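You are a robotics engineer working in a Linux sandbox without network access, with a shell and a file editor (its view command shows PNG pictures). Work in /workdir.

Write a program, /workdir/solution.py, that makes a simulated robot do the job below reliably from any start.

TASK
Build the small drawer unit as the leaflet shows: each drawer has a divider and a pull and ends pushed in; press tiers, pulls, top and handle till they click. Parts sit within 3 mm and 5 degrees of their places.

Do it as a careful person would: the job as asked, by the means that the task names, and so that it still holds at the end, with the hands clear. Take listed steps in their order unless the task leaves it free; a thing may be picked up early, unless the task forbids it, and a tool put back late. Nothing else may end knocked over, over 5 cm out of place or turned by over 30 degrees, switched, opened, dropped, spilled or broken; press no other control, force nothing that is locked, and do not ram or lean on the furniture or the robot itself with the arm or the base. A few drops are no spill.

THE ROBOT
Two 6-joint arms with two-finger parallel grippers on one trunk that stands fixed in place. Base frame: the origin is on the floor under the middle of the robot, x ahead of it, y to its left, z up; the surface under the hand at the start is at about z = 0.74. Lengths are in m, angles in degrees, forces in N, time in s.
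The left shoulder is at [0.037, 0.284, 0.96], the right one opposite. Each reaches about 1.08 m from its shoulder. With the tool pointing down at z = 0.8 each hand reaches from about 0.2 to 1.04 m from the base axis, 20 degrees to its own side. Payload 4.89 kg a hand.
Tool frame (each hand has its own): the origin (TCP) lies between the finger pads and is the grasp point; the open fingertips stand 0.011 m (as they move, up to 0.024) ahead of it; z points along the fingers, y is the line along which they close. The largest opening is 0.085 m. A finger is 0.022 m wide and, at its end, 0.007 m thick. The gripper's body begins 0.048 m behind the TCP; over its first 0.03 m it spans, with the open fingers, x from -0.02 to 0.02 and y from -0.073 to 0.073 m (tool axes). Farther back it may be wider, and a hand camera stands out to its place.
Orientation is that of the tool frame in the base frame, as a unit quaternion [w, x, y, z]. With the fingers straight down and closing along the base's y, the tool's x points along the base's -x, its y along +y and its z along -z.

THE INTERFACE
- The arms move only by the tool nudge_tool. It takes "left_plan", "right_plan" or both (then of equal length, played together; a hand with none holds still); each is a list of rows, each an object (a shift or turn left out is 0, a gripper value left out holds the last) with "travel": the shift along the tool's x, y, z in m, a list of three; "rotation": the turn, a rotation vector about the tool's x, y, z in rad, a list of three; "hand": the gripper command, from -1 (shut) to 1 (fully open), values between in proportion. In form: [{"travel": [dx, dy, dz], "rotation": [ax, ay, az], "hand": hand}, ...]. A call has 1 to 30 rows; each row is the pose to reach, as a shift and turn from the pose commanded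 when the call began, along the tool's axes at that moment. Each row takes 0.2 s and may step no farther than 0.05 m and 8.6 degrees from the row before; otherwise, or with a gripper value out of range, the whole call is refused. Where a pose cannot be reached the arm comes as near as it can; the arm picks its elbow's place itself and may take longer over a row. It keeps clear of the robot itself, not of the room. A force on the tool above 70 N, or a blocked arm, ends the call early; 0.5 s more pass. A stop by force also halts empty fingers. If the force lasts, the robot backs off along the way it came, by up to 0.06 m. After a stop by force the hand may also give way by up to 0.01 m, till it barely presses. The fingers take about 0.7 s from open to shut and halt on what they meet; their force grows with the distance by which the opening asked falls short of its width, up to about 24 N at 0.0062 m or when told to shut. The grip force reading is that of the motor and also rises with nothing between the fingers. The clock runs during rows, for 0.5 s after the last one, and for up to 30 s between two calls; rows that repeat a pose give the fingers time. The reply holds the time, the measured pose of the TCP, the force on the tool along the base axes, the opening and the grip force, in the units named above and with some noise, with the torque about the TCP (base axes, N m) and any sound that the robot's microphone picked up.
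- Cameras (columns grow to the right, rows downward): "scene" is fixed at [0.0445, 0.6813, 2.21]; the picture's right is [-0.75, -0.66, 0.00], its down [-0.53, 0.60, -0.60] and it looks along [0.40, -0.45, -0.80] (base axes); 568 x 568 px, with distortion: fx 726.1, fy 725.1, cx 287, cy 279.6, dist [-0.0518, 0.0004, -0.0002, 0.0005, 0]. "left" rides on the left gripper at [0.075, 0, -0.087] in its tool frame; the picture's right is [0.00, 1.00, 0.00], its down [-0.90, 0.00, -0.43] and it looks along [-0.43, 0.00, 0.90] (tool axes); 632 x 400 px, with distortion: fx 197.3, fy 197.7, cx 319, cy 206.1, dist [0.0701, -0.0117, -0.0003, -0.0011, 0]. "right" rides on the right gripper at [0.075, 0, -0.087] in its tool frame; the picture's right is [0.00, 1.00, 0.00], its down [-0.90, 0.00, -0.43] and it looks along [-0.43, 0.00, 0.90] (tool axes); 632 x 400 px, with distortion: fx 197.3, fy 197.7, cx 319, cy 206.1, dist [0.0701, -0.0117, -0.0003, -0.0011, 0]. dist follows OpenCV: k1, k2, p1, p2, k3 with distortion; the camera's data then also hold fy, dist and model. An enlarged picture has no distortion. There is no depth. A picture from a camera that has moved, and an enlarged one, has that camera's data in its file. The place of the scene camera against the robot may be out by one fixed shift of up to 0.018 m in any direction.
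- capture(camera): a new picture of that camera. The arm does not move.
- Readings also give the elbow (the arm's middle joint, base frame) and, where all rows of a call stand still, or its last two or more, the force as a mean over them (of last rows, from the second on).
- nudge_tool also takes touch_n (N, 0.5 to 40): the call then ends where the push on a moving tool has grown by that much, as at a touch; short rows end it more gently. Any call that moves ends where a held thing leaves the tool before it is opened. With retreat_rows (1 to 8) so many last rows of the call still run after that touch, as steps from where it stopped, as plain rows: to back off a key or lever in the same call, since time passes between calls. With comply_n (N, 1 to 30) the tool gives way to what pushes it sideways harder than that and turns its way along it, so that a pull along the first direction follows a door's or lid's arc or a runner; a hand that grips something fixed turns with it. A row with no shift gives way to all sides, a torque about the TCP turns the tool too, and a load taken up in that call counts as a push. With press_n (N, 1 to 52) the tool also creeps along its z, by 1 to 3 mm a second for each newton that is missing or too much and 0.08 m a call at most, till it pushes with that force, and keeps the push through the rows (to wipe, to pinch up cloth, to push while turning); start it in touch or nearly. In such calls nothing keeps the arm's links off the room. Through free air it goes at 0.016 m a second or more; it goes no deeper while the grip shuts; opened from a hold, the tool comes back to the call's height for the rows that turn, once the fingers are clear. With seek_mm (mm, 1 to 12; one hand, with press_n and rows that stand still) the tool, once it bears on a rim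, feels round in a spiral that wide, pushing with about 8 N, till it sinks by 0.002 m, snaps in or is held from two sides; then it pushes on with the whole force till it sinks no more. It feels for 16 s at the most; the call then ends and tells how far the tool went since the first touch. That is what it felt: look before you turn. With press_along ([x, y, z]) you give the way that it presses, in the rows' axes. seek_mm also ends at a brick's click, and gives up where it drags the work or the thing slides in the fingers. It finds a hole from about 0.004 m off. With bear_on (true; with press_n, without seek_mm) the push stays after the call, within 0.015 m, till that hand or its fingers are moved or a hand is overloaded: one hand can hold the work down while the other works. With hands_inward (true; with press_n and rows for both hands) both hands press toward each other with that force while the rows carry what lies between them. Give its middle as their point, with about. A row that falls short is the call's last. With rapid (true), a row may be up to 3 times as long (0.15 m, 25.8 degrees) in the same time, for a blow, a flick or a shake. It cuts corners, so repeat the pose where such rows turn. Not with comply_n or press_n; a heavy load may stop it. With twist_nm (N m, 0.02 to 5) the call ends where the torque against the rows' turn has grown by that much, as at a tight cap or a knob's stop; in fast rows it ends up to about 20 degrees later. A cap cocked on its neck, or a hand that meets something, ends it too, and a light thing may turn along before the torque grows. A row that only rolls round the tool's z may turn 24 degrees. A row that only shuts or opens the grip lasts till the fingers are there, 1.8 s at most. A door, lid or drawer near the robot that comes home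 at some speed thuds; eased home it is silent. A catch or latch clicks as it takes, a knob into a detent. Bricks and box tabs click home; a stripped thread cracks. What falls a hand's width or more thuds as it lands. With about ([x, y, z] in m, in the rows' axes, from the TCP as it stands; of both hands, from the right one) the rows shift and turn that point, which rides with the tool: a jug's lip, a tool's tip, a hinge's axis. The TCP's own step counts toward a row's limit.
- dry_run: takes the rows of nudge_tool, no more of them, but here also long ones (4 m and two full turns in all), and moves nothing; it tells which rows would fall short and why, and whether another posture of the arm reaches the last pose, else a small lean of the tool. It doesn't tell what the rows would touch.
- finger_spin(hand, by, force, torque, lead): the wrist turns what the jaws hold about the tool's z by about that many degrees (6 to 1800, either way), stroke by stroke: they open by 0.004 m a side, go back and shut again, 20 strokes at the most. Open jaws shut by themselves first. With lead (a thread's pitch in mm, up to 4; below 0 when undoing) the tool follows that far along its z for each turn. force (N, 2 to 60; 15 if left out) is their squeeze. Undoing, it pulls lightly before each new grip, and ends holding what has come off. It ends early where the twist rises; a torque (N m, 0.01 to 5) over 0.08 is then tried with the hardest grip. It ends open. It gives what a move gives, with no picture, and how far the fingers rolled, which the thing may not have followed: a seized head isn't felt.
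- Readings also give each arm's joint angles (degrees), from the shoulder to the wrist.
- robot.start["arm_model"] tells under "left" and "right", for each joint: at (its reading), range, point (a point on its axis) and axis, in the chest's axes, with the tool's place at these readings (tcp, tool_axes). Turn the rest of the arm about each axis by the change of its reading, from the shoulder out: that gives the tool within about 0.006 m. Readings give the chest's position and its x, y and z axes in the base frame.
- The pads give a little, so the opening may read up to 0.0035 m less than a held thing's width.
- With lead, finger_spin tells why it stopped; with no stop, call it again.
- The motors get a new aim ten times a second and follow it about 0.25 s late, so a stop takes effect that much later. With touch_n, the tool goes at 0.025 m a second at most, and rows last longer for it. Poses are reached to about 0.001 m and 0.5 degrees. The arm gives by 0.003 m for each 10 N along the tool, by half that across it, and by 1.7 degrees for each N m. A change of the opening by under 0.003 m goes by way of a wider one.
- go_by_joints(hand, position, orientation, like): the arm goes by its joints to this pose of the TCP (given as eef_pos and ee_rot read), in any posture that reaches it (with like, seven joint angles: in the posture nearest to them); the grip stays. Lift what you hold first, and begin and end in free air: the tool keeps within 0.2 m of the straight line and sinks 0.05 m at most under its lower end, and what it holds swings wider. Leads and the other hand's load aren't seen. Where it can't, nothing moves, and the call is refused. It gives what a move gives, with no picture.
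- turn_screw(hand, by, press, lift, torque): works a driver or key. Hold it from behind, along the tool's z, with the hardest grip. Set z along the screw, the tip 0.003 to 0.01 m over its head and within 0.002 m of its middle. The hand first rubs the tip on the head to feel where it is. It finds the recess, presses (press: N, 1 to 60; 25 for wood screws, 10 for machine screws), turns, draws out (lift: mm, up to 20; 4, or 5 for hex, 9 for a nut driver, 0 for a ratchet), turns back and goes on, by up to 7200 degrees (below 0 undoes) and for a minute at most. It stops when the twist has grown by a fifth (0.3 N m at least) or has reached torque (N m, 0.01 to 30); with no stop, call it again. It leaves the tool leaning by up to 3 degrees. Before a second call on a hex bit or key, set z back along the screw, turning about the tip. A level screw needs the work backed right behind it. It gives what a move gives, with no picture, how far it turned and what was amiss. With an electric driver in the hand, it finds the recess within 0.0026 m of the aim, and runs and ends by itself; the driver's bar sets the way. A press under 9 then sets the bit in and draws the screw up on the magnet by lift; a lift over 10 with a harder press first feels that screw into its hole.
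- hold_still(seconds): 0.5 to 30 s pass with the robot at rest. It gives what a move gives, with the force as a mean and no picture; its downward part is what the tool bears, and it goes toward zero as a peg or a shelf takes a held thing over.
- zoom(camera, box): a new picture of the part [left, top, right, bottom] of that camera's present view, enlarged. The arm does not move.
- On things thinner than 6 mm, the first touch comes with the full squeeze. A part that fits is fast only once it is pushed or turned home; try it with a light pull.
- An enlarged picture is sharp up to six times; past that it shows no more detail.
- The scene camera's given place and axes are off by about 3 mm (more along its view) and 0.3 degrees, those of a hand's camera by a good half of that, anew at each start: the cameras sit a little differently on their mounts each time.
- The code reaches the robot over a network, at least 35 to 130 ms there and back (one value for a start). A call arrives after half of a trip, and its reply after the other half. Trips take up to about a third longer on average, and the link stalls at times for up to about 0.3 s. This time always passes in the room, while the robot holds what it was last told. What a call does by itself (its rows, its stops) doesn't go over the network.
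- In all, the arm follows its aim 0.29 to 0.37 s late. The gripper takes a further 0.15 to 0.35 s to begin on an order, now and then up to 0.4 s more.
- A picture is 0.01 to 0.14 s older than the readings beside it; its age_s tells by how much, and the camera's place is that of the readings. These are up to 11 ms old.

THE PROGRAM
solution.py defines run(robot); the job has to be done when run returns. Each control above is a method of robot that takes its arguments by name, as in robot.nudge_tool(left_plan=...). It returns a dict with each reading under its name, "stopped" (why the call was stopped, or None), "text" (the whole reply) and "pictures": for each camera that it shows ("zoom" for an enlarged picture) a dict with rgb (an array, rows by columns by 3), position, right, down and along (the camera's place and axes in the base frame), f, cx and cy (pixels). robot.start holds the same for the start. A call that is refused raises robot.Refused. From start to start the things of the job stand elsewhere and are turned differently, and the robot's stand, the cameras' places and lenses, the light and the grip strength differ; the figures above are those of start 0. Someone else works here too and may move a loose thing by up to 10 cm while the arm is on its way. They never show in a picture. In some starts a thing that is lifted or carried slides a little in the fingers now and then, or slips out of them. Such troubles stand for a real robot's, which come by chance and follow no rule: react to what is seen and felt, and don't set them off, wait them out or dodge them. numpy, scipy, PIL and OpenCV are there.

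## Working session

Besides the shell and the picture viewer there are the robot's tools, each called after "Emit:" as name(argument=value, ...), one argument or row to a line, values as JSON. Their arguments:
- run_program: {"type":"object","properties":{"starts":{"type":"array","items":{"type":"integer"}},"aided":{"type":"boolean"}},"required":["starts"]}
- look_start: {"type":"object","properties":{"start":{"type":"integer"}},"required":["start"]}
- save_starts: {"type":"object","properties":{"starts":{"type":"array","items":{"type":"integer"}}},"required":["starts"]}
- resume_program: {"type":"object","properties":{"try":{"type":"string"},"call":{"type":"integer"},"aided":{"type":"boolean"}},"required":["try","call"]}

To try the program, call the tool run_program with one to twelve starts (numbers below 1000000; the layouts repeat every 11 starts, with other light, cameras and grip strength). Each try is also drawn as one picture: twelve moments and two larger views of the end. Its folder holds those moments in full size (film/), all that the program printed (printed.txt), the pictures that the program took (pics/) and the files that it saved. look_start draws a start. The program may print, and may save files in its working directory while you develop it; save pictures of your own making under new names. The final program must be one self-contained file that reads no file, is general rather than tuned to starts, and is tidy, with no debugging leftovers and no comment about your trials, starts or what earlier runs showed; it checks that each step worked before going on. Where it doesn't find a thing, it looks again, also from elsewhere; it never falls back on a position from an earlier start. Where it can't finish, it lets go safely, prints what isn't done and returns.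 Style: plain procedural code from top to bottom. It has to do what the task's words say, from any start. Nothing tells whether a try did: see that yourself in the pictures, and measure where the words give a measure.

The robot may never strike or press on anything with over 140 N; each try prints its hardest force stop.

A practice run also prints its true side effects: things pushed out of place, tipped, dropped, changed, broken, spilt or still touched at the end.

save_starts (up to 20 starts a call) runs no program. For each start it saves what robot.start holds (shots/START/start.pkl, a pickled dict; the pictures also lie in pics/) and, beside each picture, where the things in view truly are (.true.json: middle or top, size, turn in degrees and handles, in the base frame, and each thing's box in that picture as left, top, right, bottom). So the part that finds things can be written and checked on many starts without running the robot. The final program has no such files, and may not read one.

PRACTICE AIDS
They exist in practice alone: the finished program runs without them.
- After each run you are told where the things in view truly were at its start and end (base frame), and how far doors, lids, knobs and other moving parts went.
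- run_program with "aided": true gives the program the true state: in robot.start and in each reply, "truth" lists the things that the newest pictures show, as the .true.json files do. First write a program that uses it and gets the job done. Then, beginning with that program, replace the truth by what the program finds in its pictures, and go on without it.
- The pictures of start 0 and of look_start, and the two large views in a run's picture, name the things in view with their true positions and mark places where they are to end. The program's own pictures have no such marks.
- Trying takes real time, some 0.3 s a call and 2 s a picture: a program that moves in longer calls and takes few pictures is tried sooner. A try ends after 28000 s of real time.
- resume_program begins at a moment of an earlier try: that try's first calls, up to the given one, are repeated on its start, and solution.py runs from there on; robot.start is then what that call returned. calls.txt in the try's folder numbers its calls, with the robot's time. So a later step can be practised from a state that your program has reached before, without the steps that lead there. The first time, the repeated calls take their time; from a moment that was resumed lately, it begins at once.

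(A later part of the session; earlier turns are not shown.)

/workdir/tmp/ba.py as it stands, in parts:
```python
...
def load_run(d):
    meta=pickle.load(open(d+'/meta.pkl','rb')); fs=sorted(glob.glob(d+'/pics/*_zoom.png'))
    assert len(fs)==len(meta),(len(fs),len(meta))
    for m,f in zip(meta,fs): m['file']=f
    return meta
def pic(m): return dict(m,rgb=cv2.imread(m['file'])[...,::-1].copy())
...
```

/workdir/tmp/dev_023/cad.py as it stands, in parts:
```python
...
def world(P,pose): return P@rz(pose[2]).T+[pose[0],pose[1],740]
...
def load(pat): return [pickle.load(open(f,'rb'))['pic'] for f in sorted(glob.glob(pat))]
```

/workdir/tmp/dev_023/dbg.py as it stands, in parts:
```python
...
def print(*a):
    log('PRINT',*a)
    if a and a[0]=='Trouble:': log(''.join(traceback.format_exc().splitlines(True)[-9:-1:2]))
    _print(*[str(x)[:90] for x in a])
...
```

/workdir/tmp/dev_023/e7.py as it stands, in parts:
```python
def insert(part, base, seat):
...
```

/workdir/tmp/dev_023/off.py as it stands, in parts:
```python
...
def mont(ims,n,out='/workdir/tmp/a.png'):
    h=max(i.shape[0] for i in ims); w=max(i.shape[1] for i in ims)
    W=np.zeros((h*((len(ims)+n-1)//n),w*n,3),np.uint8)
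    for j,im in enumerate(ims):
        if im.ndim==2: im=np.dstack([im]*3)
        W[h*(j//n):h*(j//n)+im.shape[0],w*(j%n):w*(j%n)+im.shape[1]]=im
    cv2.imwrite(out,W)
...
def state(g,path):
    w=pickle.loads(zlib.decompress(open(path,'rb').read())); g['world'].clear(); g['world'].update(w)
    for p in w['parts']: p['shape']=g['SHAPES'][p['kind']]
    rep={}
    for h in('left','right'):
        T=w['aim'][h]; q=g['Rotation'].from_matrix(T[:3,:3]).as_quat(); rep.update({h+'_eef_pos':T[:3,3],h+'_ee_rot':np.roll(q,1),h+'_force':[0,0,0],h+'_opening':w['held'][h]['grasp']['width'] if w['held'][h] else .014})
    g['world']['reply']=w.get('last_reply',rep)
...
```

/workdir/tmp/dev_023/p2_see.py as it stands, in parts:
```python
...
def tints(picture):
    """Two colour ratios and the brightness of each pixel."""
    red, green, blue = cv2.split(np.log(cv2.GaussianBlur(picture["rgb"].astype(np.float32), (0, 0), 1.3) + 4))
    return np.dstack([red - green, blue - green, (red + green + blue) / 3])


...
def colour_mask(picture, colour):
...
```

```bash
cd /workdir && grep -n "hunt drawer" -A14 runs/023_start3/log.txt | cut -c1-200 | head -40; grep -n "DROP drawer" -B6 -A6 runs/023_start3/log.txt | cut -c1-200; ls runs/023_start3/pics | tail -100 | head -5; ls runs/023_start3/pics | grep -E "^19[0-9]"; du -sh runs
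```

```text
319:== state 190 hunt drawer 3 real 822
320:>> hunt drawer 3
321-<< likely_spots [[805.0, -245.0, 742.0], [975.0, -35.0, 902.0], [1015.0, -150.0, 842.0]]
322-#191 t454.8 r[8] [688.5, -313.4, 892.4] F[1.1, -0.3, 0.0] o0.1   
323-#193 t460.1 r[12] [650.2, -156.2, 837.8] F[0.6, 0.1, 0.4] o0.1   
324-#195 t465.1 r[12] [804.9, -186.7, 935.1] F[-0.7, 0.1, -0.9] o0.1   
325-#197 t472.5 r[23] [857.8, -325.1, 901.2] F[-0.5, -0.3, -0.4] o0.1   
326-#198 t474.8 r[8] [871.8, -360.7, 891.8] F[0.5, -0.1, 0.2] o0.1   
327-<< likely_spots [[790.0, -245.0, 742.0], [975.0, -35.0, 902.0], [1015.0, -150.0, 842.0]]
328-  fit43 drawer 3 ['r', 'r', 'r', 'r'] e0.84 c0.92 [313, 206, 303, 221] [0.0, -0.0, -0.0, -0.0, -0.0, 0.0]
329-<< fit_freely (0.72, 0.8384381331123633)
330-<< hunt ([789.6, -258.3, 757.8], 'up', [-0.0, -0.0, -1.0], 'yaw', 105, 'TRUE', [('frosted drawer', [790.0, -259.0, 758.0], [90.0, 126.0, 36.0])])
331-== state 199 drawer real 902
332->> advance drawer
333-PRINT Trouble: no hand gets at the drawer 3
334-    advance(*steps[0])
282-#167 t408.5 r[23] [915.7, -298.6, 831.4] F[-0.3, -0.1, -1.1] o13.5   
283-  fit42 drawer 3 ['r'] e0.86 c0.97 [598] [0.2, -0.4, 0.3, 0.0, 0.0, -0.06]
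284-#169 t412.3 r[14] [916.6, -297.9, 770.0] F[-0.3, -0.2, 0.5] o13.5 {'touch_n': 5}  
285-#170 t413.6 r[1] [916.7, -297.9, 770.1] F[-0.3, -0.1, 0.2] o2.4   
286-#171 t415.9 r[8] [917.5, -297.1, 836.3] F[0.3, 0.7, -0.8] o2.4   
287-#172 t419.9 l[13] [600.2, 399.7, 1060.1] F[-0.4, 0.4, 0.0] o0.1   
288:PRINT DROP drawer 3 6
289-#173 t422.9 r[11] [786.4, -152.8, 860.0] F[0.4, 0.6, 0.2] o10.2   
290-#174 t423.9 r[1] [786.4, -152.8, 860.1] F[0.2, 0.1, -0.1] o14.0   
291-#175 t425.2 r[1] [786.4, -152.8, 860.1] F[0.0, 0.1, 0.1] o0.1   
292-PRINT Trouble: the right hand was stopped on its way: the held thing left the tool
293-  File "solution.py", line 1627, in insert
294-    ~~~~~~^^^^^^^^^^^^^^^^^^^^^^^^^^^^^^^^^^^^^^^^^^^^^^^^^^^^^^^^^^^^^^^^^^^^^^^^^^^^^^^^
212_zoom.json
212_zoom.png
213_zoom.json
213_zoom.png
215_zoom.json
193_zoom.json
193_zoom.png
194_zoom.json
194_zoom.png
196_zoom.json
196_zoom.png
2.2G	runs
```

View /workdir/runs/023_start3/film.png

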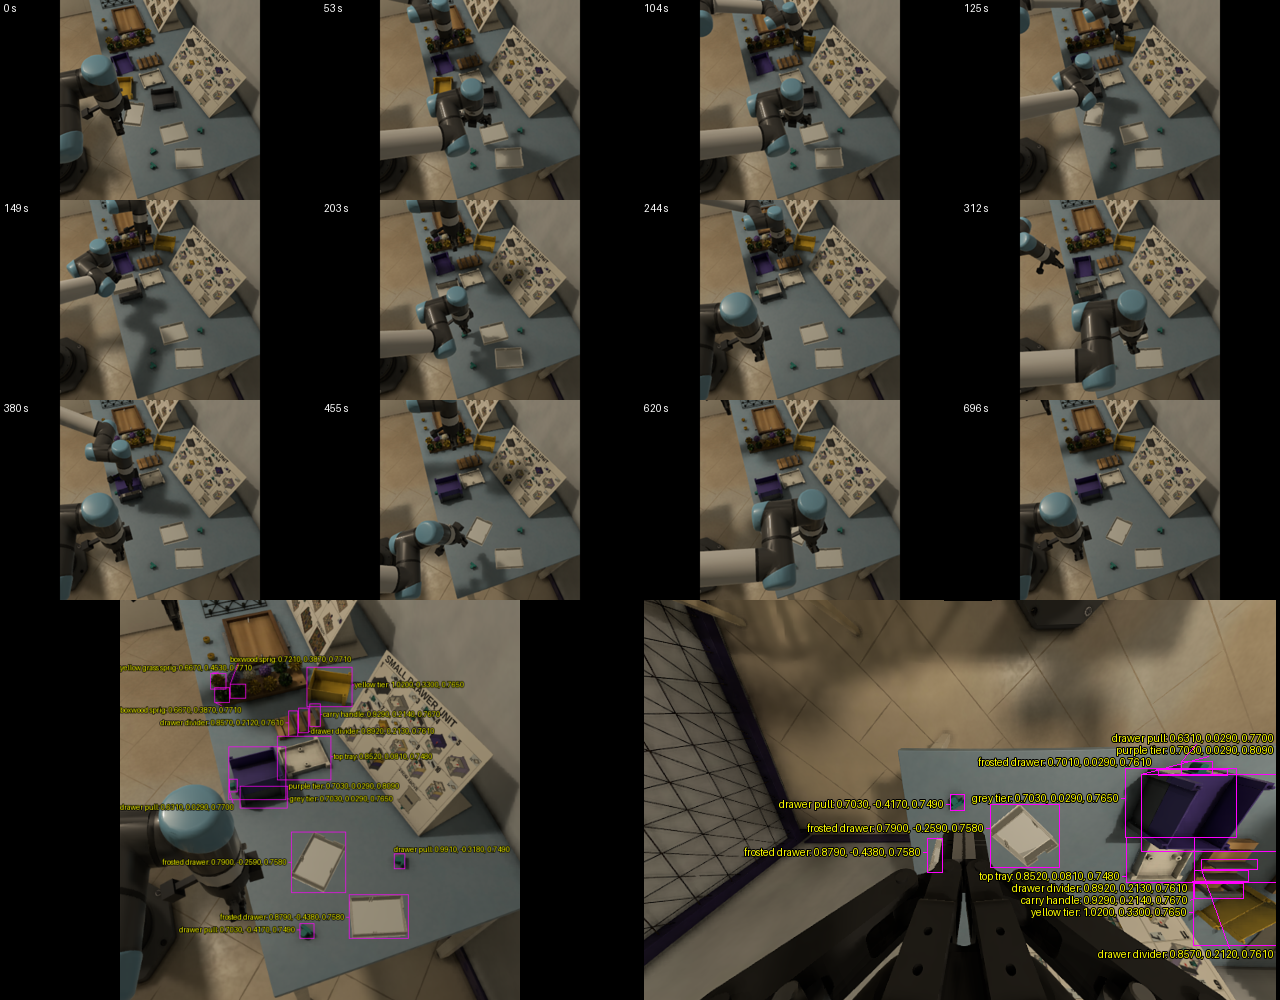

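```bash
cd /workdir && grep -v "^#\|^  fit\|^  best\|^<< guide\|^  File\|^    \|^$\|survey\|take_stock" runs/023_start4/log.txt | cut -c1-250 | sed -n 1,100p
```

```text
== state 0 recover real 0
== state 21 grey tier real 196
>> advance grey tier
>> set_down ('yellow tier', [705.0, 285.0, 739.6, 0.0, 0.0, 90.0])
>> pick_up ('yellow tier', 'left', 'tilt', 0, 'w', 3.0, [-48.0, 4.0, 42.0], 4.6)
<< refit_in_hand [-1.7, -0.0, 1.7, -0.64, 0.01, -0.1]
== state 33 grey tier real 252
>> advance grey tier
>> set_down ('grey tier', [740.0, -30.0, 739.6, 0.0, 0.0, -90.0])
>> pick_up ('grey tier', 'right', 'tilt', 0, 'w', 3.0, [48.0, 4.0, 42.0], 0.3)
<< refit_in_hand [0.3, -0.0, -0.6, 0.03, 0.02, 0.01]
== state 45 drawer real 283
>> advance drawer
>> pick_up ('drawer 1', 'right', 'tilt', 0, 'w', 2.4, [0.0, -62.0, 31.0], 0.0)
<< refit_in_hand [-0.5, -0.1, 0.4, -0.35, 0.03, 0.01]
<< inspect ('drawer 1', [0.6, -0.3, -0.2, -0.07, -0.21, -0.07])
== state 62 pull real 340
>> advance pull
>> pick_up ('pull 1', 'right', 'tilt', 0, 'w', 24.0, [0.0, 0.0, 27.0], 0.3)
PRINT DROP pull 1 4
PRINT Trouble: the right hand was stopped on its way: the held thing left the tool
== state 70 recover real 361
== state 85 hunt pull 1 real 396
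>> hunt pull 1
<< likely_spots [[670.0, -280.0, 753.0], [685.0, -225.0, 903.0], [685.0, -335.0, 903.0]]
<< likely_spots [[675.0, -280.0, 753.0], [615.0, -310.0, 893.0], [690.0, -350.0, 933.0]]
<< fit_freely (0.3, 0.7936574430106329)
<< hunt ([671.2, -279.0, 752.2], 'up', [-0.0, 0.0, 1.0], 'yaw', -61, 'TRUE', [('drawer pull', [671.0, -279.0, 752.0], [32.0, 24.0, 18.0])])
== state 94 pull real 440
>> advance pull
>> set_down ('drawer 3', [750.0, -240.0, 739.6, 0.0, 0.0, 0.0])
>> pick_up ('drawer 3', 'right', 'tilt', 0, 'w', 2.4, [44.0, -10.0, 34.0], 0.9)
<< refit_in_hand [0.1, 0.1, -0.4, 0.12, -0.03, 0.1]
== state 108 pull real 533
>> advance pull
>> pick_up ('pull 1', 'right', 'tilt', 0, 'w', 24.0, [0.0, 0.0, 27.0], 0.2)
PRINT Trouble: the pull 1 is not where it was
== state 110 recover real 541
== state 124 hunt pull 1 real 577
>> hunt pull 1
<< likely_spots [[735.0, -275.0, 753.0], [720.0, -225.0, 913.0], [720.0, -345.0, 933.0]]
<< likely_spots [[735.0, -275.0, 753.0], [720.0, -225.0, 913.0], [720.0, -345.0, 933.0]]
<< fit_freely (0.31, 0.7522159057928434)
<< hunt ([732.8, -276.2, 751.9], 'up', [0.0, 0.01, 1.0], 'yaw', -33, 'TRUE', [('drawer pull', [732.0, -277.0, 752.0], [32.0, 24.0, 18.0])])
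== state 133 pull real 655
>> advance pull
>> set_down ('drawer 3', [840.0, -240.0, 739.6, 0.0, 0.0, 0.0])
>> pick_up ('drawer 3', 'right', 'tilt', 0, 'w', 2.4, [44.0, -10.0, 34.0], 0.9)
<< refit_in_hand [0.9, -0.3, -1.0, -0.38, 0.16, 0.01]
== state 146 pull real 771
>> advance pull
>> pick_up ('pull 1', 'right', 'tilt', 0, 'w', 24.0, [0.0, 0.0, 27.0], 0.3)
PRINT Trouble: the pull 1 is not where it was
== state 148 recover real 776
== state 162 hunt pull 1 real 821
>> hunt pull 1
<< likely_spots [[825.0, -275.0, 753.0], [765.0, -220.0, 933.0], [760.0, -345.0, 933.0]]
<< likely_spots [[825.0, -270.0, 753.0], [760.0, -345.0, 933.0], [765.0, -220.0, 933.0]]
<< fit_freely (0.27, 0.7372691238524774)
<< hunt ([820.7, -275.0, 752.0], 'up', [0.0, -0.01, 1.0], 'yaw', -34, 'TRUE', [('drawer pull', [820.0, -276.0, 752.0], [32.0, 24.0, 18.0])])
== state 170 pull real 889
>> advance pull
>> set_down ('drawer 3', [870.0, -195.0, 739.6, 0.0, 0.0, -30.0])
>> pick_up ('drawer 3', 'right', 'tilt', 0, 'w', 2.4, [44.0, -10.0, 34.0], 1.0)
<< refit_in_hand [-0.6, 0.0, -0.2, 0.06, -0.09, 0.01]
== state 183 pull real 1010
>> advance pull
>> pick_up ('pull 1', 'right', 'tilt', 0, 'w', 13.3, [0.0, -10.0, 27.0], 2.2)
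PRINT Trouble: the pull 1 is not where it was
== state 185 recover real 1015
== state 199 hunt pull 1 real 1055
>> hunt pull 1
<< likely_spots [[840.0, -220.0, 753.0], [780.0, -190.0, 903.0], [775.0, -75.0, 913.0]]
<< likely_spots [[840.0, -215.0, 753.0], [780.0, -190.0, 903.0], [775.0, -75.0, 913.0]]
<< fit_freely (0.08, 0.3252798550146235)
<< likely_spots [[840.0, -220.0, 753.0], [740.0, 135.0, 923.0]]
<< fit_freely (0.12, 0.3748117437804755)
<< likely_spots [[835.0, -215.0, 763.0], [1010.0, -90.0, 923.0], [1205.0, -155.0, 883.0]]
<< fit_freely (0.38, 0.7758399272893887)
<< hunt ([833.1, -215.0, 754.1], 'up', [-0.01, -0.02, 1.0], 'yaw', -64, 'TRUE', [('drawer pull', [834.0, -218.0, 752.0], [32.0, 24.0, 18.0])])
== state 223 pull real 1187
>> advance pull
>> set_down ('drawer 3', [720.0, -210.0, 739.6, 0.0, 0.0, 0.0])
>> pick_up ('drawer 3', 'right', 'tilt', 0, 'w', 2.4, [44.0, -10.0, 34.0], 1.5)
<< refit_in_hand [-0.3, 0.1, 1.5, 0.47, -0.07, 0.11]
== state 235 pull real 1300
>> advance pull
>> pick_up ('pull 1', 'right', 'tilt', 1, 'w', 24.0, [0.0, 0.0, 27.0], 0.2)
PRINT Trouble: the pull 1 is not where it was
== state 237 recover real 1304
== state 251 hunt pull 1 real 1344
>> hunt pull 1
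<< likely_spots [[700.0, -245.0, 753.0], [700.0, -200.0, 923.0], [700.0, -330.0, 923.0]]
<< likely_spots [[705.0, -245.0, 753.0], [700.0, -200.0, 923.0], [705.0, -155.0, 833.0]]
<< fit_freely (0.21, 0.7769598392546867)
<< likely_spots [[700.0, -245.0, 753.0]]
<< fit_freely (0.12, 0.44920306752392153)
<< likely_spots [[705.0, -245.0, 753.0]]
<< fit_freely (0.13, 0.45292470661297113)
<< hunt None
```

```bash
cd /workdir && grep -v "^#\|^  fit\|^  best\|^<< guide\|^  File\|^    \|^$\|survey\|take_stock" runs/023_start6/log.txt | cut -c1-250 | sed -n 14,130p
```

```text
<< hunt ([714.6, 145.6, 764.6], 'up', [-0.0, -0.0, 1.0], 'yaw', 75, 'TRUE', [('purple tier', [714.0, 145.0, 765.0], [116.0, 130.0, 50.0])])
== state 53 grey tier real 332
>> advance grey tier
>> set_down ('purple tier', [720.0, 210.0, 739.6, 0.0, 0.0, 90.0])
>> pick_up ('purple tier', 'left', 'tilt', 0, 'w', 3.0, [-48.0, 4.0, 42.0], 1.2)
<< refit_in_hand [-0.4, -0.1, 0.3, -0.16, 0.22, -0.07]
== state 66 grey tier real 385
>> advance grey tier
>> set_down ('grey tier', [740.0, 40.0, 739.6, 0.0, 0.0, -90.0])
>> pick_up ('grey tier', 'right', 'tilt', 0, 'w', 3.0, [48.0, 4.0, 42.0], 0.2)
<< refit_in_hand [0.1, 0.1, -0.2, 0.28, -0.01, 0.08]
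== state 79 drawer real 420
>> advance drawer
>> pick_up ('drawer 3', 'right', 'tilt', 0, 'w', 2.4, [0.0, -62.0, 31.0], 0.0)
<< refit_in_hand [1.0, -0.0, 0.0, -0.24, 0.04, 0.02]
<< inspect ('drawer 3', [0.4, -0.2, 0.1, -0.15, -0.25, -0.25])
== state 96 pull real 478
>> advance pull
>> pick_up ('pull 1', 'right', 'tilt', 0, 'w', 24.0, [0.0, 0.0, 27.0], 0.3)
PRINT DROP pull 1 1
PRINT Trouble: the right hand was stopped on its way: the held thing left the tool
== state 104 recover real 515
== state 119 hunt pull 1 real 557
>> hunt pull 1
<< likely_spots [[730.0, -300.0, 753.0], [715.0, -235.0, 913.0], [720.0, -350.0, 903.0]]
<< likely_spots [[730.0, -295.0, 753.0], [605.0, -300.0, 853.0], [715.0, -235.0, 913.0]]
<< fit_freely (0.26, 0.6383663034977195)
<< hunt ([727.2, -297.9, 751.4], 'up', [0.0, -0.0, 1.0], 'yaw', -96, 'TRUE', [('drawer pull', [727.0, -297.0, 752.0], [32.0, 24.0, 18.0])])
== state 128 pull real 633
>> advance pull
>> pick_up ('pull 1', 'right', 'tilt', 0, 'w', 24.0, [0.0, 0.0, 27.0], 0.0)
<< refit_in_hand [0.5, 0.1, 0.1, 0.48, -0.73, -0.22]
<< refit_in_hand [0.6, 0.0, -0.1, 0.47, -0.3, 0.44]
<< refit_in_hand [0.4, 0.1, 0.2, 0.52, -0.37, 0.13]
<< refit_in_hand [0.5, -0.0, 0.2, 0.34, -0.85, 0.17]
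<< refit_in_hand [0.4, 0.0, 0.3, 0.4, -0.63, 0.23]
<< refit_in_hand [0.6, 0.1, 0.1, 0.53, -0.28, 0.15]
<< refit_in_hand [0.6, 0.0, 0.1, 0.34, -0.75, 0.12]
PRINT Trouble: the pull 1 does not go onto its seat
== state 192 recover real 834
>> lay_down right
== state 212 hunt pull 1 real 943
>> hunt pull 1
<< likely_spots [[875.0, -180.0, 743.0], [830.0, -315.0, 933.0], [830.0, -170.0, 933.0]]
<< likely_spots [[875.0, -180.0, 743.0], [830.0, -315.0, 933.0], [830.0, -170.0, 933.0]]
<< fit_freely (0.34, 0.605699965858484)
<< hunt ([869.0, -179.5, 748.8], 'up', [-0.0, -0.0, 1.0], 'yaw', -91, 'TRUE', [('drawer pull', [868.0, -180.0, 749.0], [32.0, 24.0, 18.0])])
== state 220 pull real 1005
>> advance pull
>> pick_up ('pull 1', 'right', 'tilt', 0, 'w', 24.0, [0.0, 0.0, 27.0], 0.4)
<< refit_in_hand [-1.0, -0.2, 0.5, -0.94, -0.53, -0.62]
<< refit_in_hand [-1.0, -0.1, 0.3, -1.01, -1.73, -0.55]
<< refit_in_hand [-0.7, -0.1, 0.1, -1.08, -2.46, -0.55]
<< refit_in_hand [-0.6, -0.1, 0.1, -1.06, -2.53, -0.62]
<< refit_in_hand [-0.9, -0.2, 0.3, -1.09, -2.03, -0.53]
<< refit_in_hand [-0.9, -0.1, 0.4, -1.0, -2.06, -0.55]
<< refit_in_hand [-0.5, -0.2, 0.1, -1.07, -2.82, -0.54]
PRINT Trouble: the pull 1 does not go onto its seat
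== state 285 recover real 1177
>> lay_down right
== state 305 hunt pull 1 real 1288
>> hunt pull 1
<< likely_spots [[875.0, -180.0, 743.0], [835.0, -310.0, 933.0], [830.0, -170.0, 933.0]]
<< likely_spots [[875.0, -180.0, 743.0], [835.0, -310.0, 933.0], [830.0, -170.0, 933.0]]
<< fit_freely (0.33, 0.5952059370072238)
<< hunt ([869.9, -178.2, 748.5], 'up', [0.0, -0.01, -1.0], 'yaw', 50, 'TRUE', [('drawer pull', [869.0, -178.0, 749.0], [32.0, 24.0, 18.0])])
== state 313 pull real 1344
>> advance pull
>> hand_over ('pull 1', 'right', [703.9, -180.4, 915.2, 42.14, -133.46, -98.19], [-0.0, 0.0, -9.9, 0.0, 0.0, 180.0], [0.0, 23.5, 25.9, 100.84, -100.84, 41.77])
>> pick_up ('pull 1', 'right', 'tilt', 0, 'w', 24.0, [-0.0, 0.0, -10.0], 0.0)
<< refit_in_hand [0.4, 0.0, -1.0, 0.17, -0.06, -0.06]
== state 329 pull real 1441
>> advance pull
>> set_down ('pull 1', [855.0, -150.0, 739.6, 0.0, 0.0, 0.0])
<< refit_in_hand [1.3, -0.0, -0.3, 0.09, 0.31, -0.06]
== state 337 pull real 1503
>> advance pull
>> pick_up ('pull 2', 'right', 'tilt', 0, 'w', 24.0, [0.0, 0.0, 27.0], 0.3)
<< refit_in_hand [-0.6, -0.1, 1.0, -0.57, -0.2, -0.3]
<< inspect ('pull 2', [0.0, 0.1, 0.7, 0.71, -0.51, 0.03])
== state 353 divider real 1561
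>> advance divider
>> pick_up ('divider 3', 'left', 'tilt', 0, 'w', 2.9, [0.0, 0.0, 38.0], 0.0)
PRINT DROP divider 3 4
PRINT Trouble: the left hand was stopped on its way: the held thing left the tool
== state 362 recover real 1589
== state 377 hunt divider 3 real 1630
>> hunt divider 3
<< likely_spots [[805.0, -515.0, 863.0], [925.0, -500.0, 933.0], [740.0, -500.0, 933.0]]
<< likely_spots [[660.0, -495.0, 933.0], [920.0, -505.0, 933.0], [610.0, -25.0, 823.0]]
<< fit_freely (0.93, 0.9288001031791558)
<< hunt ([910.2, -502.0, 1056.1], 'up', [0.05, 0.97, -0.22], 'yaw', -133, 'TRUE', [])
== state 386 divider real 1688
>> advance divider
>> hand_over ('divider 3', 'right', [722.6, -70.4, 892.7, 34.61, -49.08, -132.23], [24.8, 17.9, 15.0, 89.44, -11.77, -11.77], [-12.0, 0.0, 38.2, 0.0, 180.0, 0.0])
>> pick_up ('divider 3', 'right', 'tilt', 18, 'w', 30.0, [25.0, 18.0, 15.0], 0.0)
PRINT Trouble: the divider 3 is not where it was
== state 388 recover real 1707
== state 402 hunt divider 3 real 1750
>> hunt divider 3
<< likely_spots [[800.0, -510.0, 883.0], [915.0, -500.0, 933.0], [730.0, -500.0, 933.0]]
<< likely_spots [[655.0, -500.0, 933.0], [1160.0, -415.0, 823.0], [795.0, -515.0, 873.0]]
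<< fit_freely (0.18, 0.20328564090482895)
<< likely_spots [[1005.0, -450.0, 933.0], [1175.0, -515.0, 883.0], [1110.0, -465.0, 893.0]]
<< fit_freely (0.06, 0.07680999872056565)
<< likely_spots [[795.0, -515.0, 883.0], [625.0, -515.0, 833.0], [730.0, -510.0, 903.0]]
<< fit_freely (0.26, 0.30725903523380294)
<< hunt ([756.0, -524.2, 925.7], 'up', [-0.01, -0.68, -0.73], 'yaw', -2, 'TRUE', [])
== state 428 divider real 1913
>> advance divider
>> hand_over ('divider 3', 'right', [777.9, -10.2, 897.1, -100.13, -77.64, -59.62], [-28.0, 0.0, -4.2, 0.0, 0.0, 180.0], [17.1, 0.0, 37.4, -0.0, -135.0, -0.0])
>> pick_up ('divider 3', 'right', 'tilt', 43, 'w', 2.9, [-28.0, 0.0, -4.0], 0.0)
PRINT Trouble: the divider 3 has been moved
== state 430 recover real 1932
== state 444 hunt divider 3 real 1969
>> hunt divider 3
<< likely_spots [[805.0, -515.0, 863.0], [870.0, -515.0, 853.0], [935.0, -500.0, 933.0]]
```

```bash
cd /workdir && ls runs/023_start6 | grep -v "fit\|state"; ls runs/023_start6/pics | grep -c true; python - <<'E'
import json
t=json.load(open('shots/4/pics/000_scene.true.json'))
print({k:v for k,v in t.items() if k!='things'})
for x in t['things']:
    if 'handle' in x['name'] or 'pull' in x['name']: print(x)
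E
sed -n '/state 128/,/does not go/p' runs/023_start6/log.txt | grep "touch_n': 3\|fit" | cut -c1-150 | head -14; for s in 15 25; do grep -n "left the tool" -B5 runs/022_start$s/log.txt | grep -v "File\|~~" | cut -c1-170; done
```

```text
calls.txt
film
film.png
log.txt
meta.pkl
pics
printed.txt
solution.py
0
{'time_s': 0.0}
{'name': 'carry handle', 'centre': [0.981, 0.221, 0.776], 'size': [0.073, 0.012, 0.041], 'yaw': -136.0, 'tilt': 0, 'foot_top_z': [0.756, 0.797], 'box': [362, 168, 385, 196]}
{'name': 'drawer pull', 'centre': [1.066, -0.31, 0.749], 'size': [0.032, 0.024, 0.018], 'yaw': -92.0, 'tilt': 0, 'foot_top_z': [0.74, 0.758], 'box': [473, 365, 494, 389]}
{'name': 'drawer pull', 'centre': [0.898, -0.396, 0.749], 'size': [0.032, 0.024, 0.018], 'yaw': 56.0, 'tilt': 0, 'foot_top_z': [0.74, 0.758], 'box': [376, 416, 397, 441]}
{'name': 'drawer pull', 'centre': [0.664, -0.466, 0.749], 'size': [0.032, 0.024, 0.018], 'yaw': -36.0, 'tilt': 0, 'foot_top_z': [0.74, 0.758], 'box': [219, 469, 242, 496]}
  fit18 pull 1 ['r'] e0.60 c0.56 [308] [-0.4, -0.1, 0.2, 0.0, 0.0, -0.01]
  fit19 pull 1 ['r', 'l'] e0.63 c0.64 [259, 184] [0.4, -0.0, 0.1, 0.48, -0.73, -0.22]
<< refit_in_hand [0.5, 0.1, 0.1, 0.48, -0.73, -0.22]
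  fit20 grey tier ['r', 'l'] e0.74 c0.56 [190, 485] [0.3, 0.8, -0.4, 0.0, 0.0, -0.12]
  fit21 drawer 3 ['r', 'l'] e0.60 c0.96 [306, 303] [-0.4, -1.2, 0.4, 0.0, 0.0, -0.15]
#140 t384.6 r[10] [671.5, 41.8, 795.3] F[-0.1, -0.6, 2.1] o24.1 {'touch_n': 3} STOP:stopped in row 8 (right hand): the force on the tool changed by as
#143 t390.2 r[10] [671.7, 41.3, 795.6] F[-0.3, 0.8, 1.5] o24.1 {'touch_n': 3} STOP:stopped in row 9 (right hand): the force on the tool changed by as 
  fit22 pull 1 ['r', 'l'] e0.58 c0.62 [256, 168] [0.1, -0.1, -0.1, 0.46, 0.43, 0.44]
<< refit_in_hand [0.6, 0.0, -0.1, 0.47, -0.3, 0.44]
  fit23 grey tier ['r', 'l'] e0.70 c0.52 [98, 417] [-0.4, 0.1, -0.2, 0.0, 0.0, -0.1]
  fit24 drawer 3 ['r', 'l'] e0.59 c0.94 [164, 242] [0.0, -0.7, 0.2, 0.0, 0.0, -0.01]
#148 t396.3 r[10] [671.9, 41.8, 805.4] F[0.1, -0.4, 0.0] o24.1 {'touch_n': 3} STOP:stopped in row 4 (right hand): the force on the tool changed by as 
#151 t400.5 r[11] [668.9, 41.8, 805.3] F[0.8, 0.0, 0.7] o24.1 {'touch_n': 3} STOP:stopped in row 4 (right hand): the force on the tool changed by as m
  fit25 pull 1 ['r', 'l'] e0.60 c0.65 [256, 188] [-0.1, -0.1, 0.2, 0.52, -0.07, 0.13]
198-#137 t311.5 r[25] [705.0, -417.3, 831.7] F[0.1, -0.1, 0.9] o34.6   
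199-  fit39 pull 3 ['r'] e0.71 c0.86 [338] [-1.7, -2.0, 0.0, 0.0, 0.0, 0.43]
200-#139 t315.2 r[14] [703.6, -414.8, 766.0] F[0.8, -0.7, -0.2] o34.6 {'touch_n': 5}  
201-#140 t316.5 r[1] [703.5, -414.8, 766.0] F[0.2, 0.3, 0.1] o23.8   
202-#141 t319.0 r[9] [703.2, -416.7, 831.7] F[-0.7, 0.3, 0.2] o23.8   
203:#142 t321.7 r[16] [669.4, -201.3, 876.7] F[0.7, 0.3, 0.2] o0.0  STOP:stopped in row 10 (right hand): the held thing left the tool; the commanded pose is now the measu
204:PRINT Trouble: the right hand was stopped on its way: stopped in row 10 (right hand): the held thing left the tool; the commanded pose is now the measured one
--
348-#235 t532.2 r[19] [988.5, -326.8, 830.8] F[-0.2, -0.5, -1.4] o35.0   
349-  fit67 pull 1 ['r'] e0.64 c0.88 [318] [0.2, -0.5, 0.2, 0.0, 0.0, 0.08]
350-#237 t536.0 r[14] [986.7, -326.6, 768.5] F[0.2, 0.2, 0.3] o35.0 {'touch_n': 5}  
351-#238 t537.6 r[1] [986.7, -326.6, 768.5] F[0.1, -0.1, 0.0] o24.0   
352-#239 t540.1 r[9] [986.9, -327.4, 834.1] F[0.1, -0.3, 0.2] o24.0   
353:#240 t544.7 r[18] [636.5, 19.0, 923.8] F[1.0, 0.4, -0.2] o0.1  STOP:stopped in row 18 (right hand): the held thing left the tool; the commanded pose is now the measur
354:PRINT Trouble: the right hand was stopped on its way: stopped in row 18 (right hand): the held thing left the tool; the commanded pose is now the measured one
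```

```bash
cd /workdir && cat tmp/ba.py | head -40; cat tmp/mont.py; ls runs/023_start6/pics | grep png | awk -F_ '$1>=119 && $1<=130 || $1>=362 && $1<=380' | tr '\n' ' '; cat dev/sub.py; cat tmp/ed.py | head -20
```

```text
import sys; sys.path.insert(0,'dev')
from off import *
g=load_code(*ALL); globals().update(g)
def load_run(d):
    meta=pickle.load(open(d+'/meta.pkl','rb')); fs=sorted(glob.glob(d+'/pics/*_zoom.png'))
    assert len(fs)==len(meta),(len(fs),len(meta))
    for m,f in zip(meta,fs): m['file']=f
    return meta
def pic(m): return dict(m,rgb=cv2.imread(m['file'])[...,::-1].copy())
if __name__=='__main__':
  d=sys.argv[1]; meta=load_run(d); states=sorted(glob.glob(d+'/state_*.pkl')); calls=[int(s[-7:-4]) for s in states]
  groups=[]
  for i in range(14,len(meta)-1):
    a,b=meta[i],meta[i+1]
    if b['call']==a['call']+1 and a['hand']!=b['hand']:
        k=max(j for j,c in enumerate(calls) if c<=a['call']); state(g,states[k])
        for p,(n,T) in zip(world['parts'],a['parts']): p['pose']=T
        grey=named('grey tier'); G=with_riders(grey,grey['pose'],True); P=[]
        for m in(a,b):
            r=fit_standing(G,[pic(m)],1.2,.6)
            if r['edges']>.5 and len(r['pairs'][0][1])>150: q,pts,sp,ac=r['pairs'][0]; P.append((m,pts[::3],sp[::3],ac[::3]))
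        if len(P)==2: groups.append((centre_of(grey),P))
  print(len(groups),'pairs; table',world['table']); m0={h:world['mount'][h].copy() for h in HANDS}; U=np.r_[[MM]*3,[np.radians(.1)]*3]
  print('mount',[np.round(m0[h]/U,1).tolist() for h in HANDS])
  def res(v,free):
    world['mount']={h:m0[h]+free*U*v[6*k:6*k+6] for k,h in enumerate(HANDS)}; out=[v[:13]*.3]
    for (c,P),(x,y,w) in zip(groups,v[13:].reshape(-1,3)):
        M=pose(c+MM*np.r_[x,y,free*v[12]],turn(UP,w))@pose(-c)
        out+=[((pixels(m,carry(M,pts))-sp)*ac).sum(1) for m,pts,sp,ac in P]
    return np.concatenate(out)
  for free in(0,1):
    r=least_squares(res,np.zeros(13+3*len(groups)),loss='soft_l1',f_scale=.4,args=(free,),max_nfev=15)
    print('rms',np.sqrt((r.fun**2).mean()).round(3),np.round(r.x[:6],1),np.round(r.x[6:12],1),np.round(r.x[12],2))
import sys
from PIL import Image
out=sys.argv[1]; n=int(sys.argv[2]); fs=sys.argv[3:]
ims=[Image.open(f).convert('RGB') for f in fs]
w=max(i.width for i in ims); h=max(i.height for i in ims)
W=Image.new('RGB',(w*n,h*((len(ims)+n-1)//n)))
for j,im in enumerate(ims): W.paste(im,(w*(j%n),h*(j//n)))
W.save(out)
362_zoom.png 371_zoom.png 376_zoom.png 378_zoom.png def sub(f,a,b):
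    s=open('/workdir/dev/'+f).read(); assert a in s,(f,a); open('/workdir/dev/'+f,'w').write(s.replace(a,b))
def cut(f,a,z,b):
    s=open('/workdir/dev/'+f).read(); i=s.index(a); j=s.index(z,i+1) if z else len(s); open('/workdir/dev/'+f,'w').write(s[:i]+b+s[j:])
import sys; sys.path.insert(0,'dev')
from sub import *
sub('p6_build.py','''    clicking, clicks = part["kind"] in PRESS_SPOTS, world["clicks"]
    if not holder_of(part):
        pick_up(part, plan)
''','''    if not holder_of(part):
        pick_up(part, plan)
    clicking, clicks = part["kind"] in PRESS_SPOTS, world["clicks"]
''')
sub('p6_build.py','''        raise RuntimeError("the %s does not sit right" % part["name"])''','''        part["astray"] = True
        raise RuntimeError("the %s does not sit right" % part["name"])''')
sub('p6_build.py','part.update(placed=True, fast=clicking)','part.update(placed=True, fast=clicking, astray=False)')
sub('p6_build.py','    if "room" in world:','    if world["calibrated"]:')
sub('p6_build.py','''        calibrate(pictures, 1.0)
''','''        calibrate(pictures, 1.0)
        world["calibrated"] = True
''')
sub('p1_base.py','tint={}, setbacks=0, rng=','tint={}, room=np.ones((1, 1, 1)), calibrated=False, setbacks=0, rng=')
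sub('p4_find.py','''        free = (world["margin"] > 0) & (world["room"][..., int(height / MAP_STEP)] > 0)
''','''        free = (world["margin"] > 0) * np.where(gap_to_room(ground.reshape(-1, 3)) > -0.006, 1, 0.1).reshape(count.shape)
```

```bash
cd /workdir && cat > tmp/v1.py <<'E'
import sys; sys.path.insert(0,'tmp')
from ba import *
def calls(d,a,b): return [m for m in load_run(d) if a<m['call']<=b]
if __name__=='__main__':
    ims=[]
    for a in sys.argv[1:]:
        d,x,y=a.split(':')
        for m in calls('runs/'+d,int(x),int(y)):
            im=cv2.resize((255*(pic(m)['rgb'][...,::-1]/255.)**.7).astype(np.uint8),(474,300)); cv2.putText(im,'%s %d'%(d,m['call']),(3,14),0,.5,(0,0,255),1); ims.append(im)
    mont(ims,4)
E
python tmp/v1.py 023_start6:119:128 023_start4:85:94 023_start6:362:377
```

```text
(no output)
```

View /workdir/tmp/a.png

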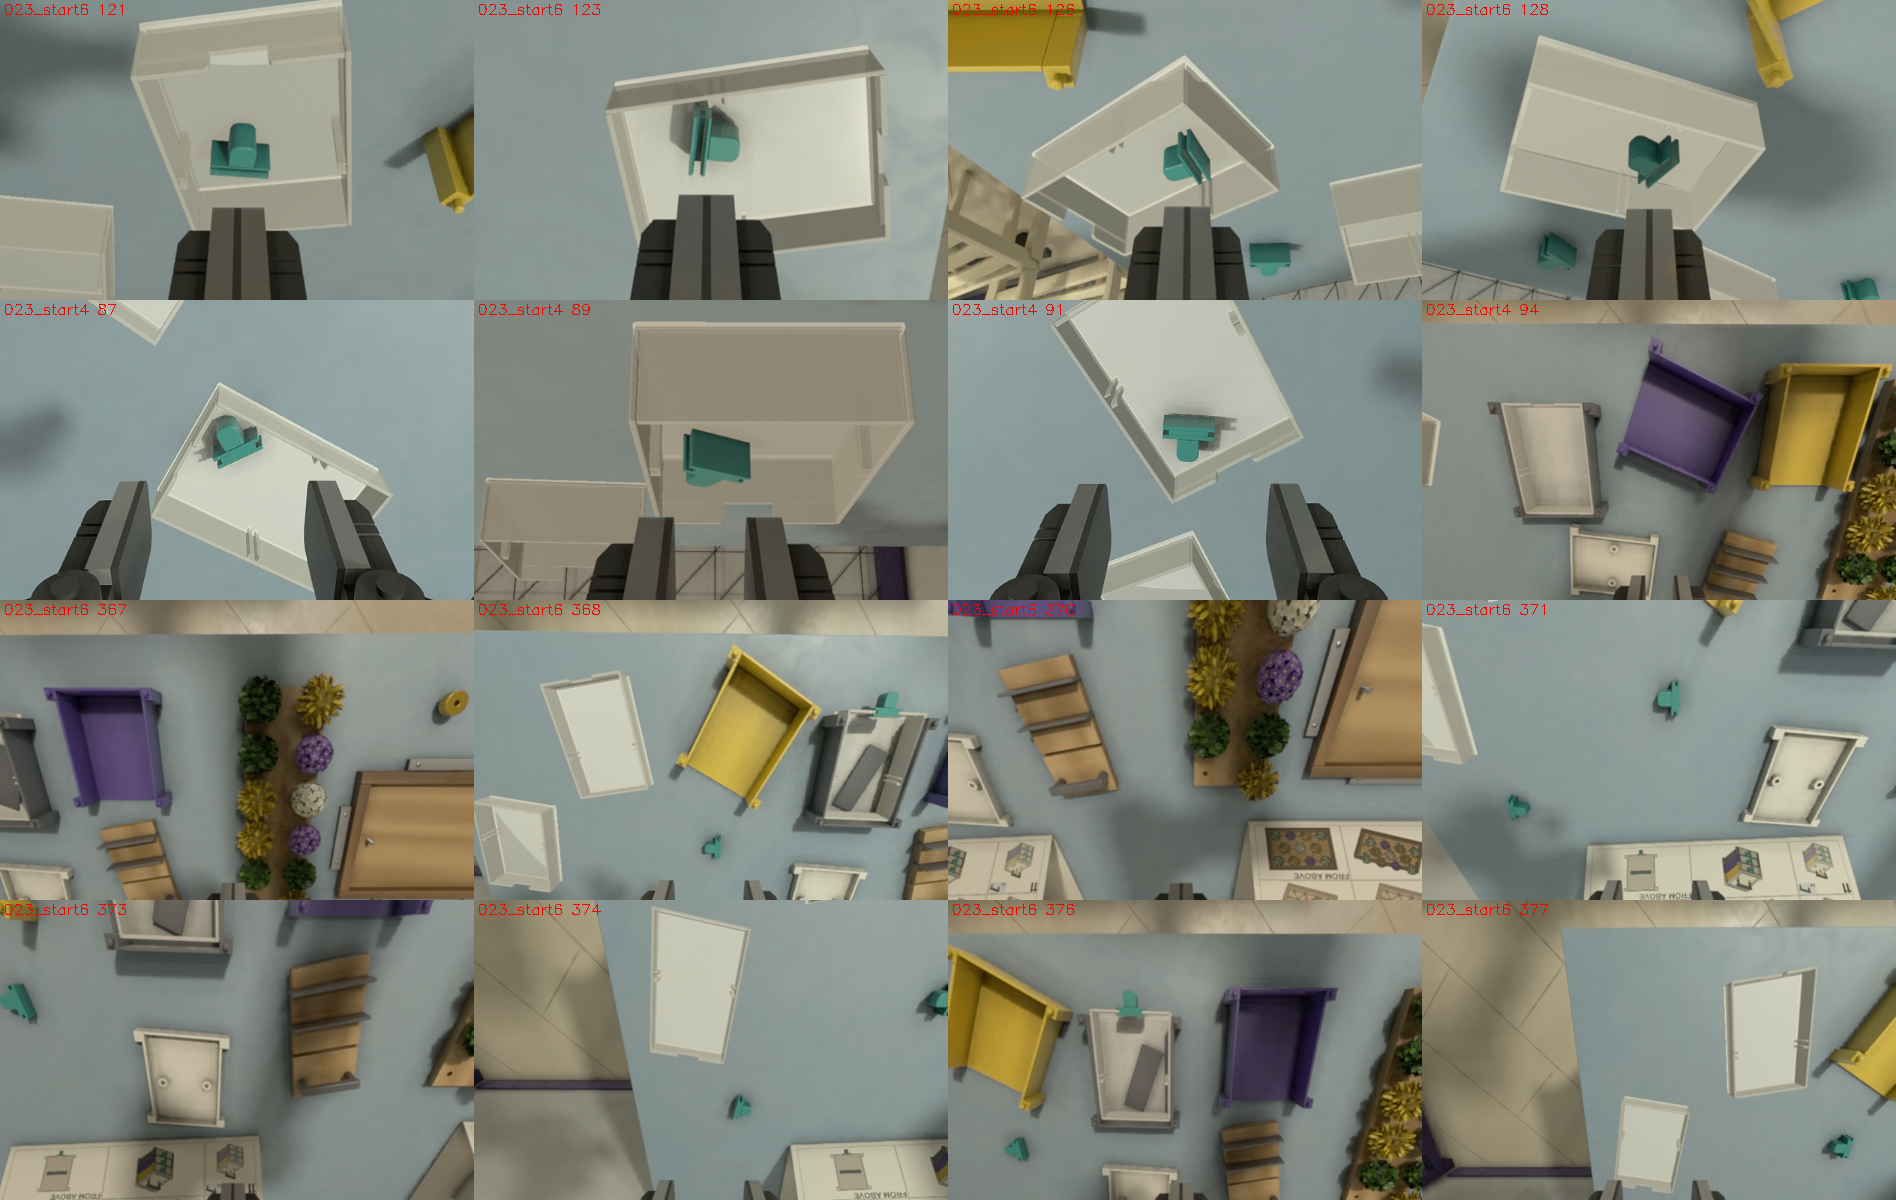

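```bash
cd /workdir && cat > tmp/v2.py <<'E'
import sys; sys.path.insert(0,'tmp')
from v1 import *
ims=[]
for d,s,a,b,c in (('023_start6',119,119,128,'teal'),('023_start4',85,85,93,'teal'),('023_start4',108,108,110,'teal'),('023_start6',377,367,368,'grey'),('023_start6',377,375,376,'grey')):
    state(g,'runs/%s/state_%03d.pkl'%(d,s))
    for m in calls('runs/'+d,a,b):
        p=pic(m); im=(255*(p['rgb'][...,::-1]/255.)**.7).astype(np.uint8); k=colour_mask(p,c)>0; im[k]=im[k]//2+np.array([0,0,127],np.uint8)
        if c=='teal':
            v=tints(p)-world['tint'][p['hand']]; z=v[...,0]<-.25; print(d,m['call'],np.round(np.percentile(v[z],[10,50,90],axis=0),2).T.tolist(),p['rgb'].shape,round(p['f']))
        ims.append(cv2.resize(im,(474,300)))
mont(ims,4)
E
python tmp/v2.py; grep -A3 "state 108" runs/023_start4/log.txt | cut -c1-200;  grep -A8 "state 108" runs/023_start4/log.txt | grep fit
```

```text
023_start6 121 [[-0.82, -0.76, -0.49], [-0.15, -0.14, -0.12], [-1.02, -0.68, -0.4]] (396, 632, 3) 763
023_start6 123 [[-0.62, -0.5, -0.3], [-0.16, -0.14, -0.13], [-1.18, -0.36, -0.17]] (396, 632, 3) 818
023_start6 126 [[-0.8, -0.71, -0.39], [-0.14, -0.12, -0.08], [-1.03, -0.75, -0.27]] (396, 632, 3) 667
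023_start6 128 [[-0.98, -0.68, -0.37], [-0.17, -0.14, -0.11], [-1.5, -1.02, -0.65]] (396, 632, 3) 668
023_start4 87 [[-0.8, -0.74, -0.34], [-0.15, -0.14, -0.13], [-0.71, -0.33, -0.27]] (396, 632, 3) 641
023_start4 89 [[-0.71, -0.67, -0.53], [-0.15, -0.12, -0.11], [-1.09, -0.94, -0.28]] (396, 632, 3) 771
023_start4 91 [[-0.83, -0.79, -0.34], [-0.15, -0.14, -0.14], [-0.51, -0.44, -0.42]] (396, 632, 3) 668
023_start4 110 [[-0.75, -0.45, -0.31], [-0.15, -0.14, -0.1], [-0.79, -0.36, -0.04]] (396, 632, 3) 802
== state 108 pull real 533
>> advance pull
>> pick_up ('pull 1', 'right', 'tilt', 0, 'w', 24.0, [0.0, 0.0, 27.0], 0.2)
#109 t301.5 r[23] [671.8, -279.6, 831.3] F[-0.1, -0.3, 0.7] o35.0   
--
== state 1087 divider real 6062
>> advance divider
>> set_down ('pull 3', [765.0, -255.0, 739.6, 0.0, 0.0, -30.0])
>> pick_up ('pull 3', 'right', 'tilt', 5, 'w', 24.0, [0.0, 0.0, 27.0], 0.3)
--
== state 1089 recover real 6093
>> take_stock None
#1090 t3432.6 l[16] [597.9, 398.6, 1058.8] F[-0.4, 0.7, -0.3] o14.1   
#1091 t3435.8 r[11] [600.8, -400.8, 1059.6] F[0.3, 0.4, -0.3] o35.0   
  fit19 pull 1 ['r'] e0.00 c0.00 [0] [-0.0, -0.0, -0.0, 0.0, 0.0, 0.0]
  fit20 pull 1 ['r'] e0.02 c0.00 [7] [-4.7, 19.6, 0.0, 0.0, 0.0, 2.66]
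  fit165 pull 3 ['r'] e0.00 c0.00 [0] [-0.2, 0.1, -0.0, 0.0, 0.0, 0.01]
  fit166 pull 3 ['r'] e0.00 c0.00 [0] [-0.4, -0.2, -0.0, 0.0, 0.0, -0.01]
```

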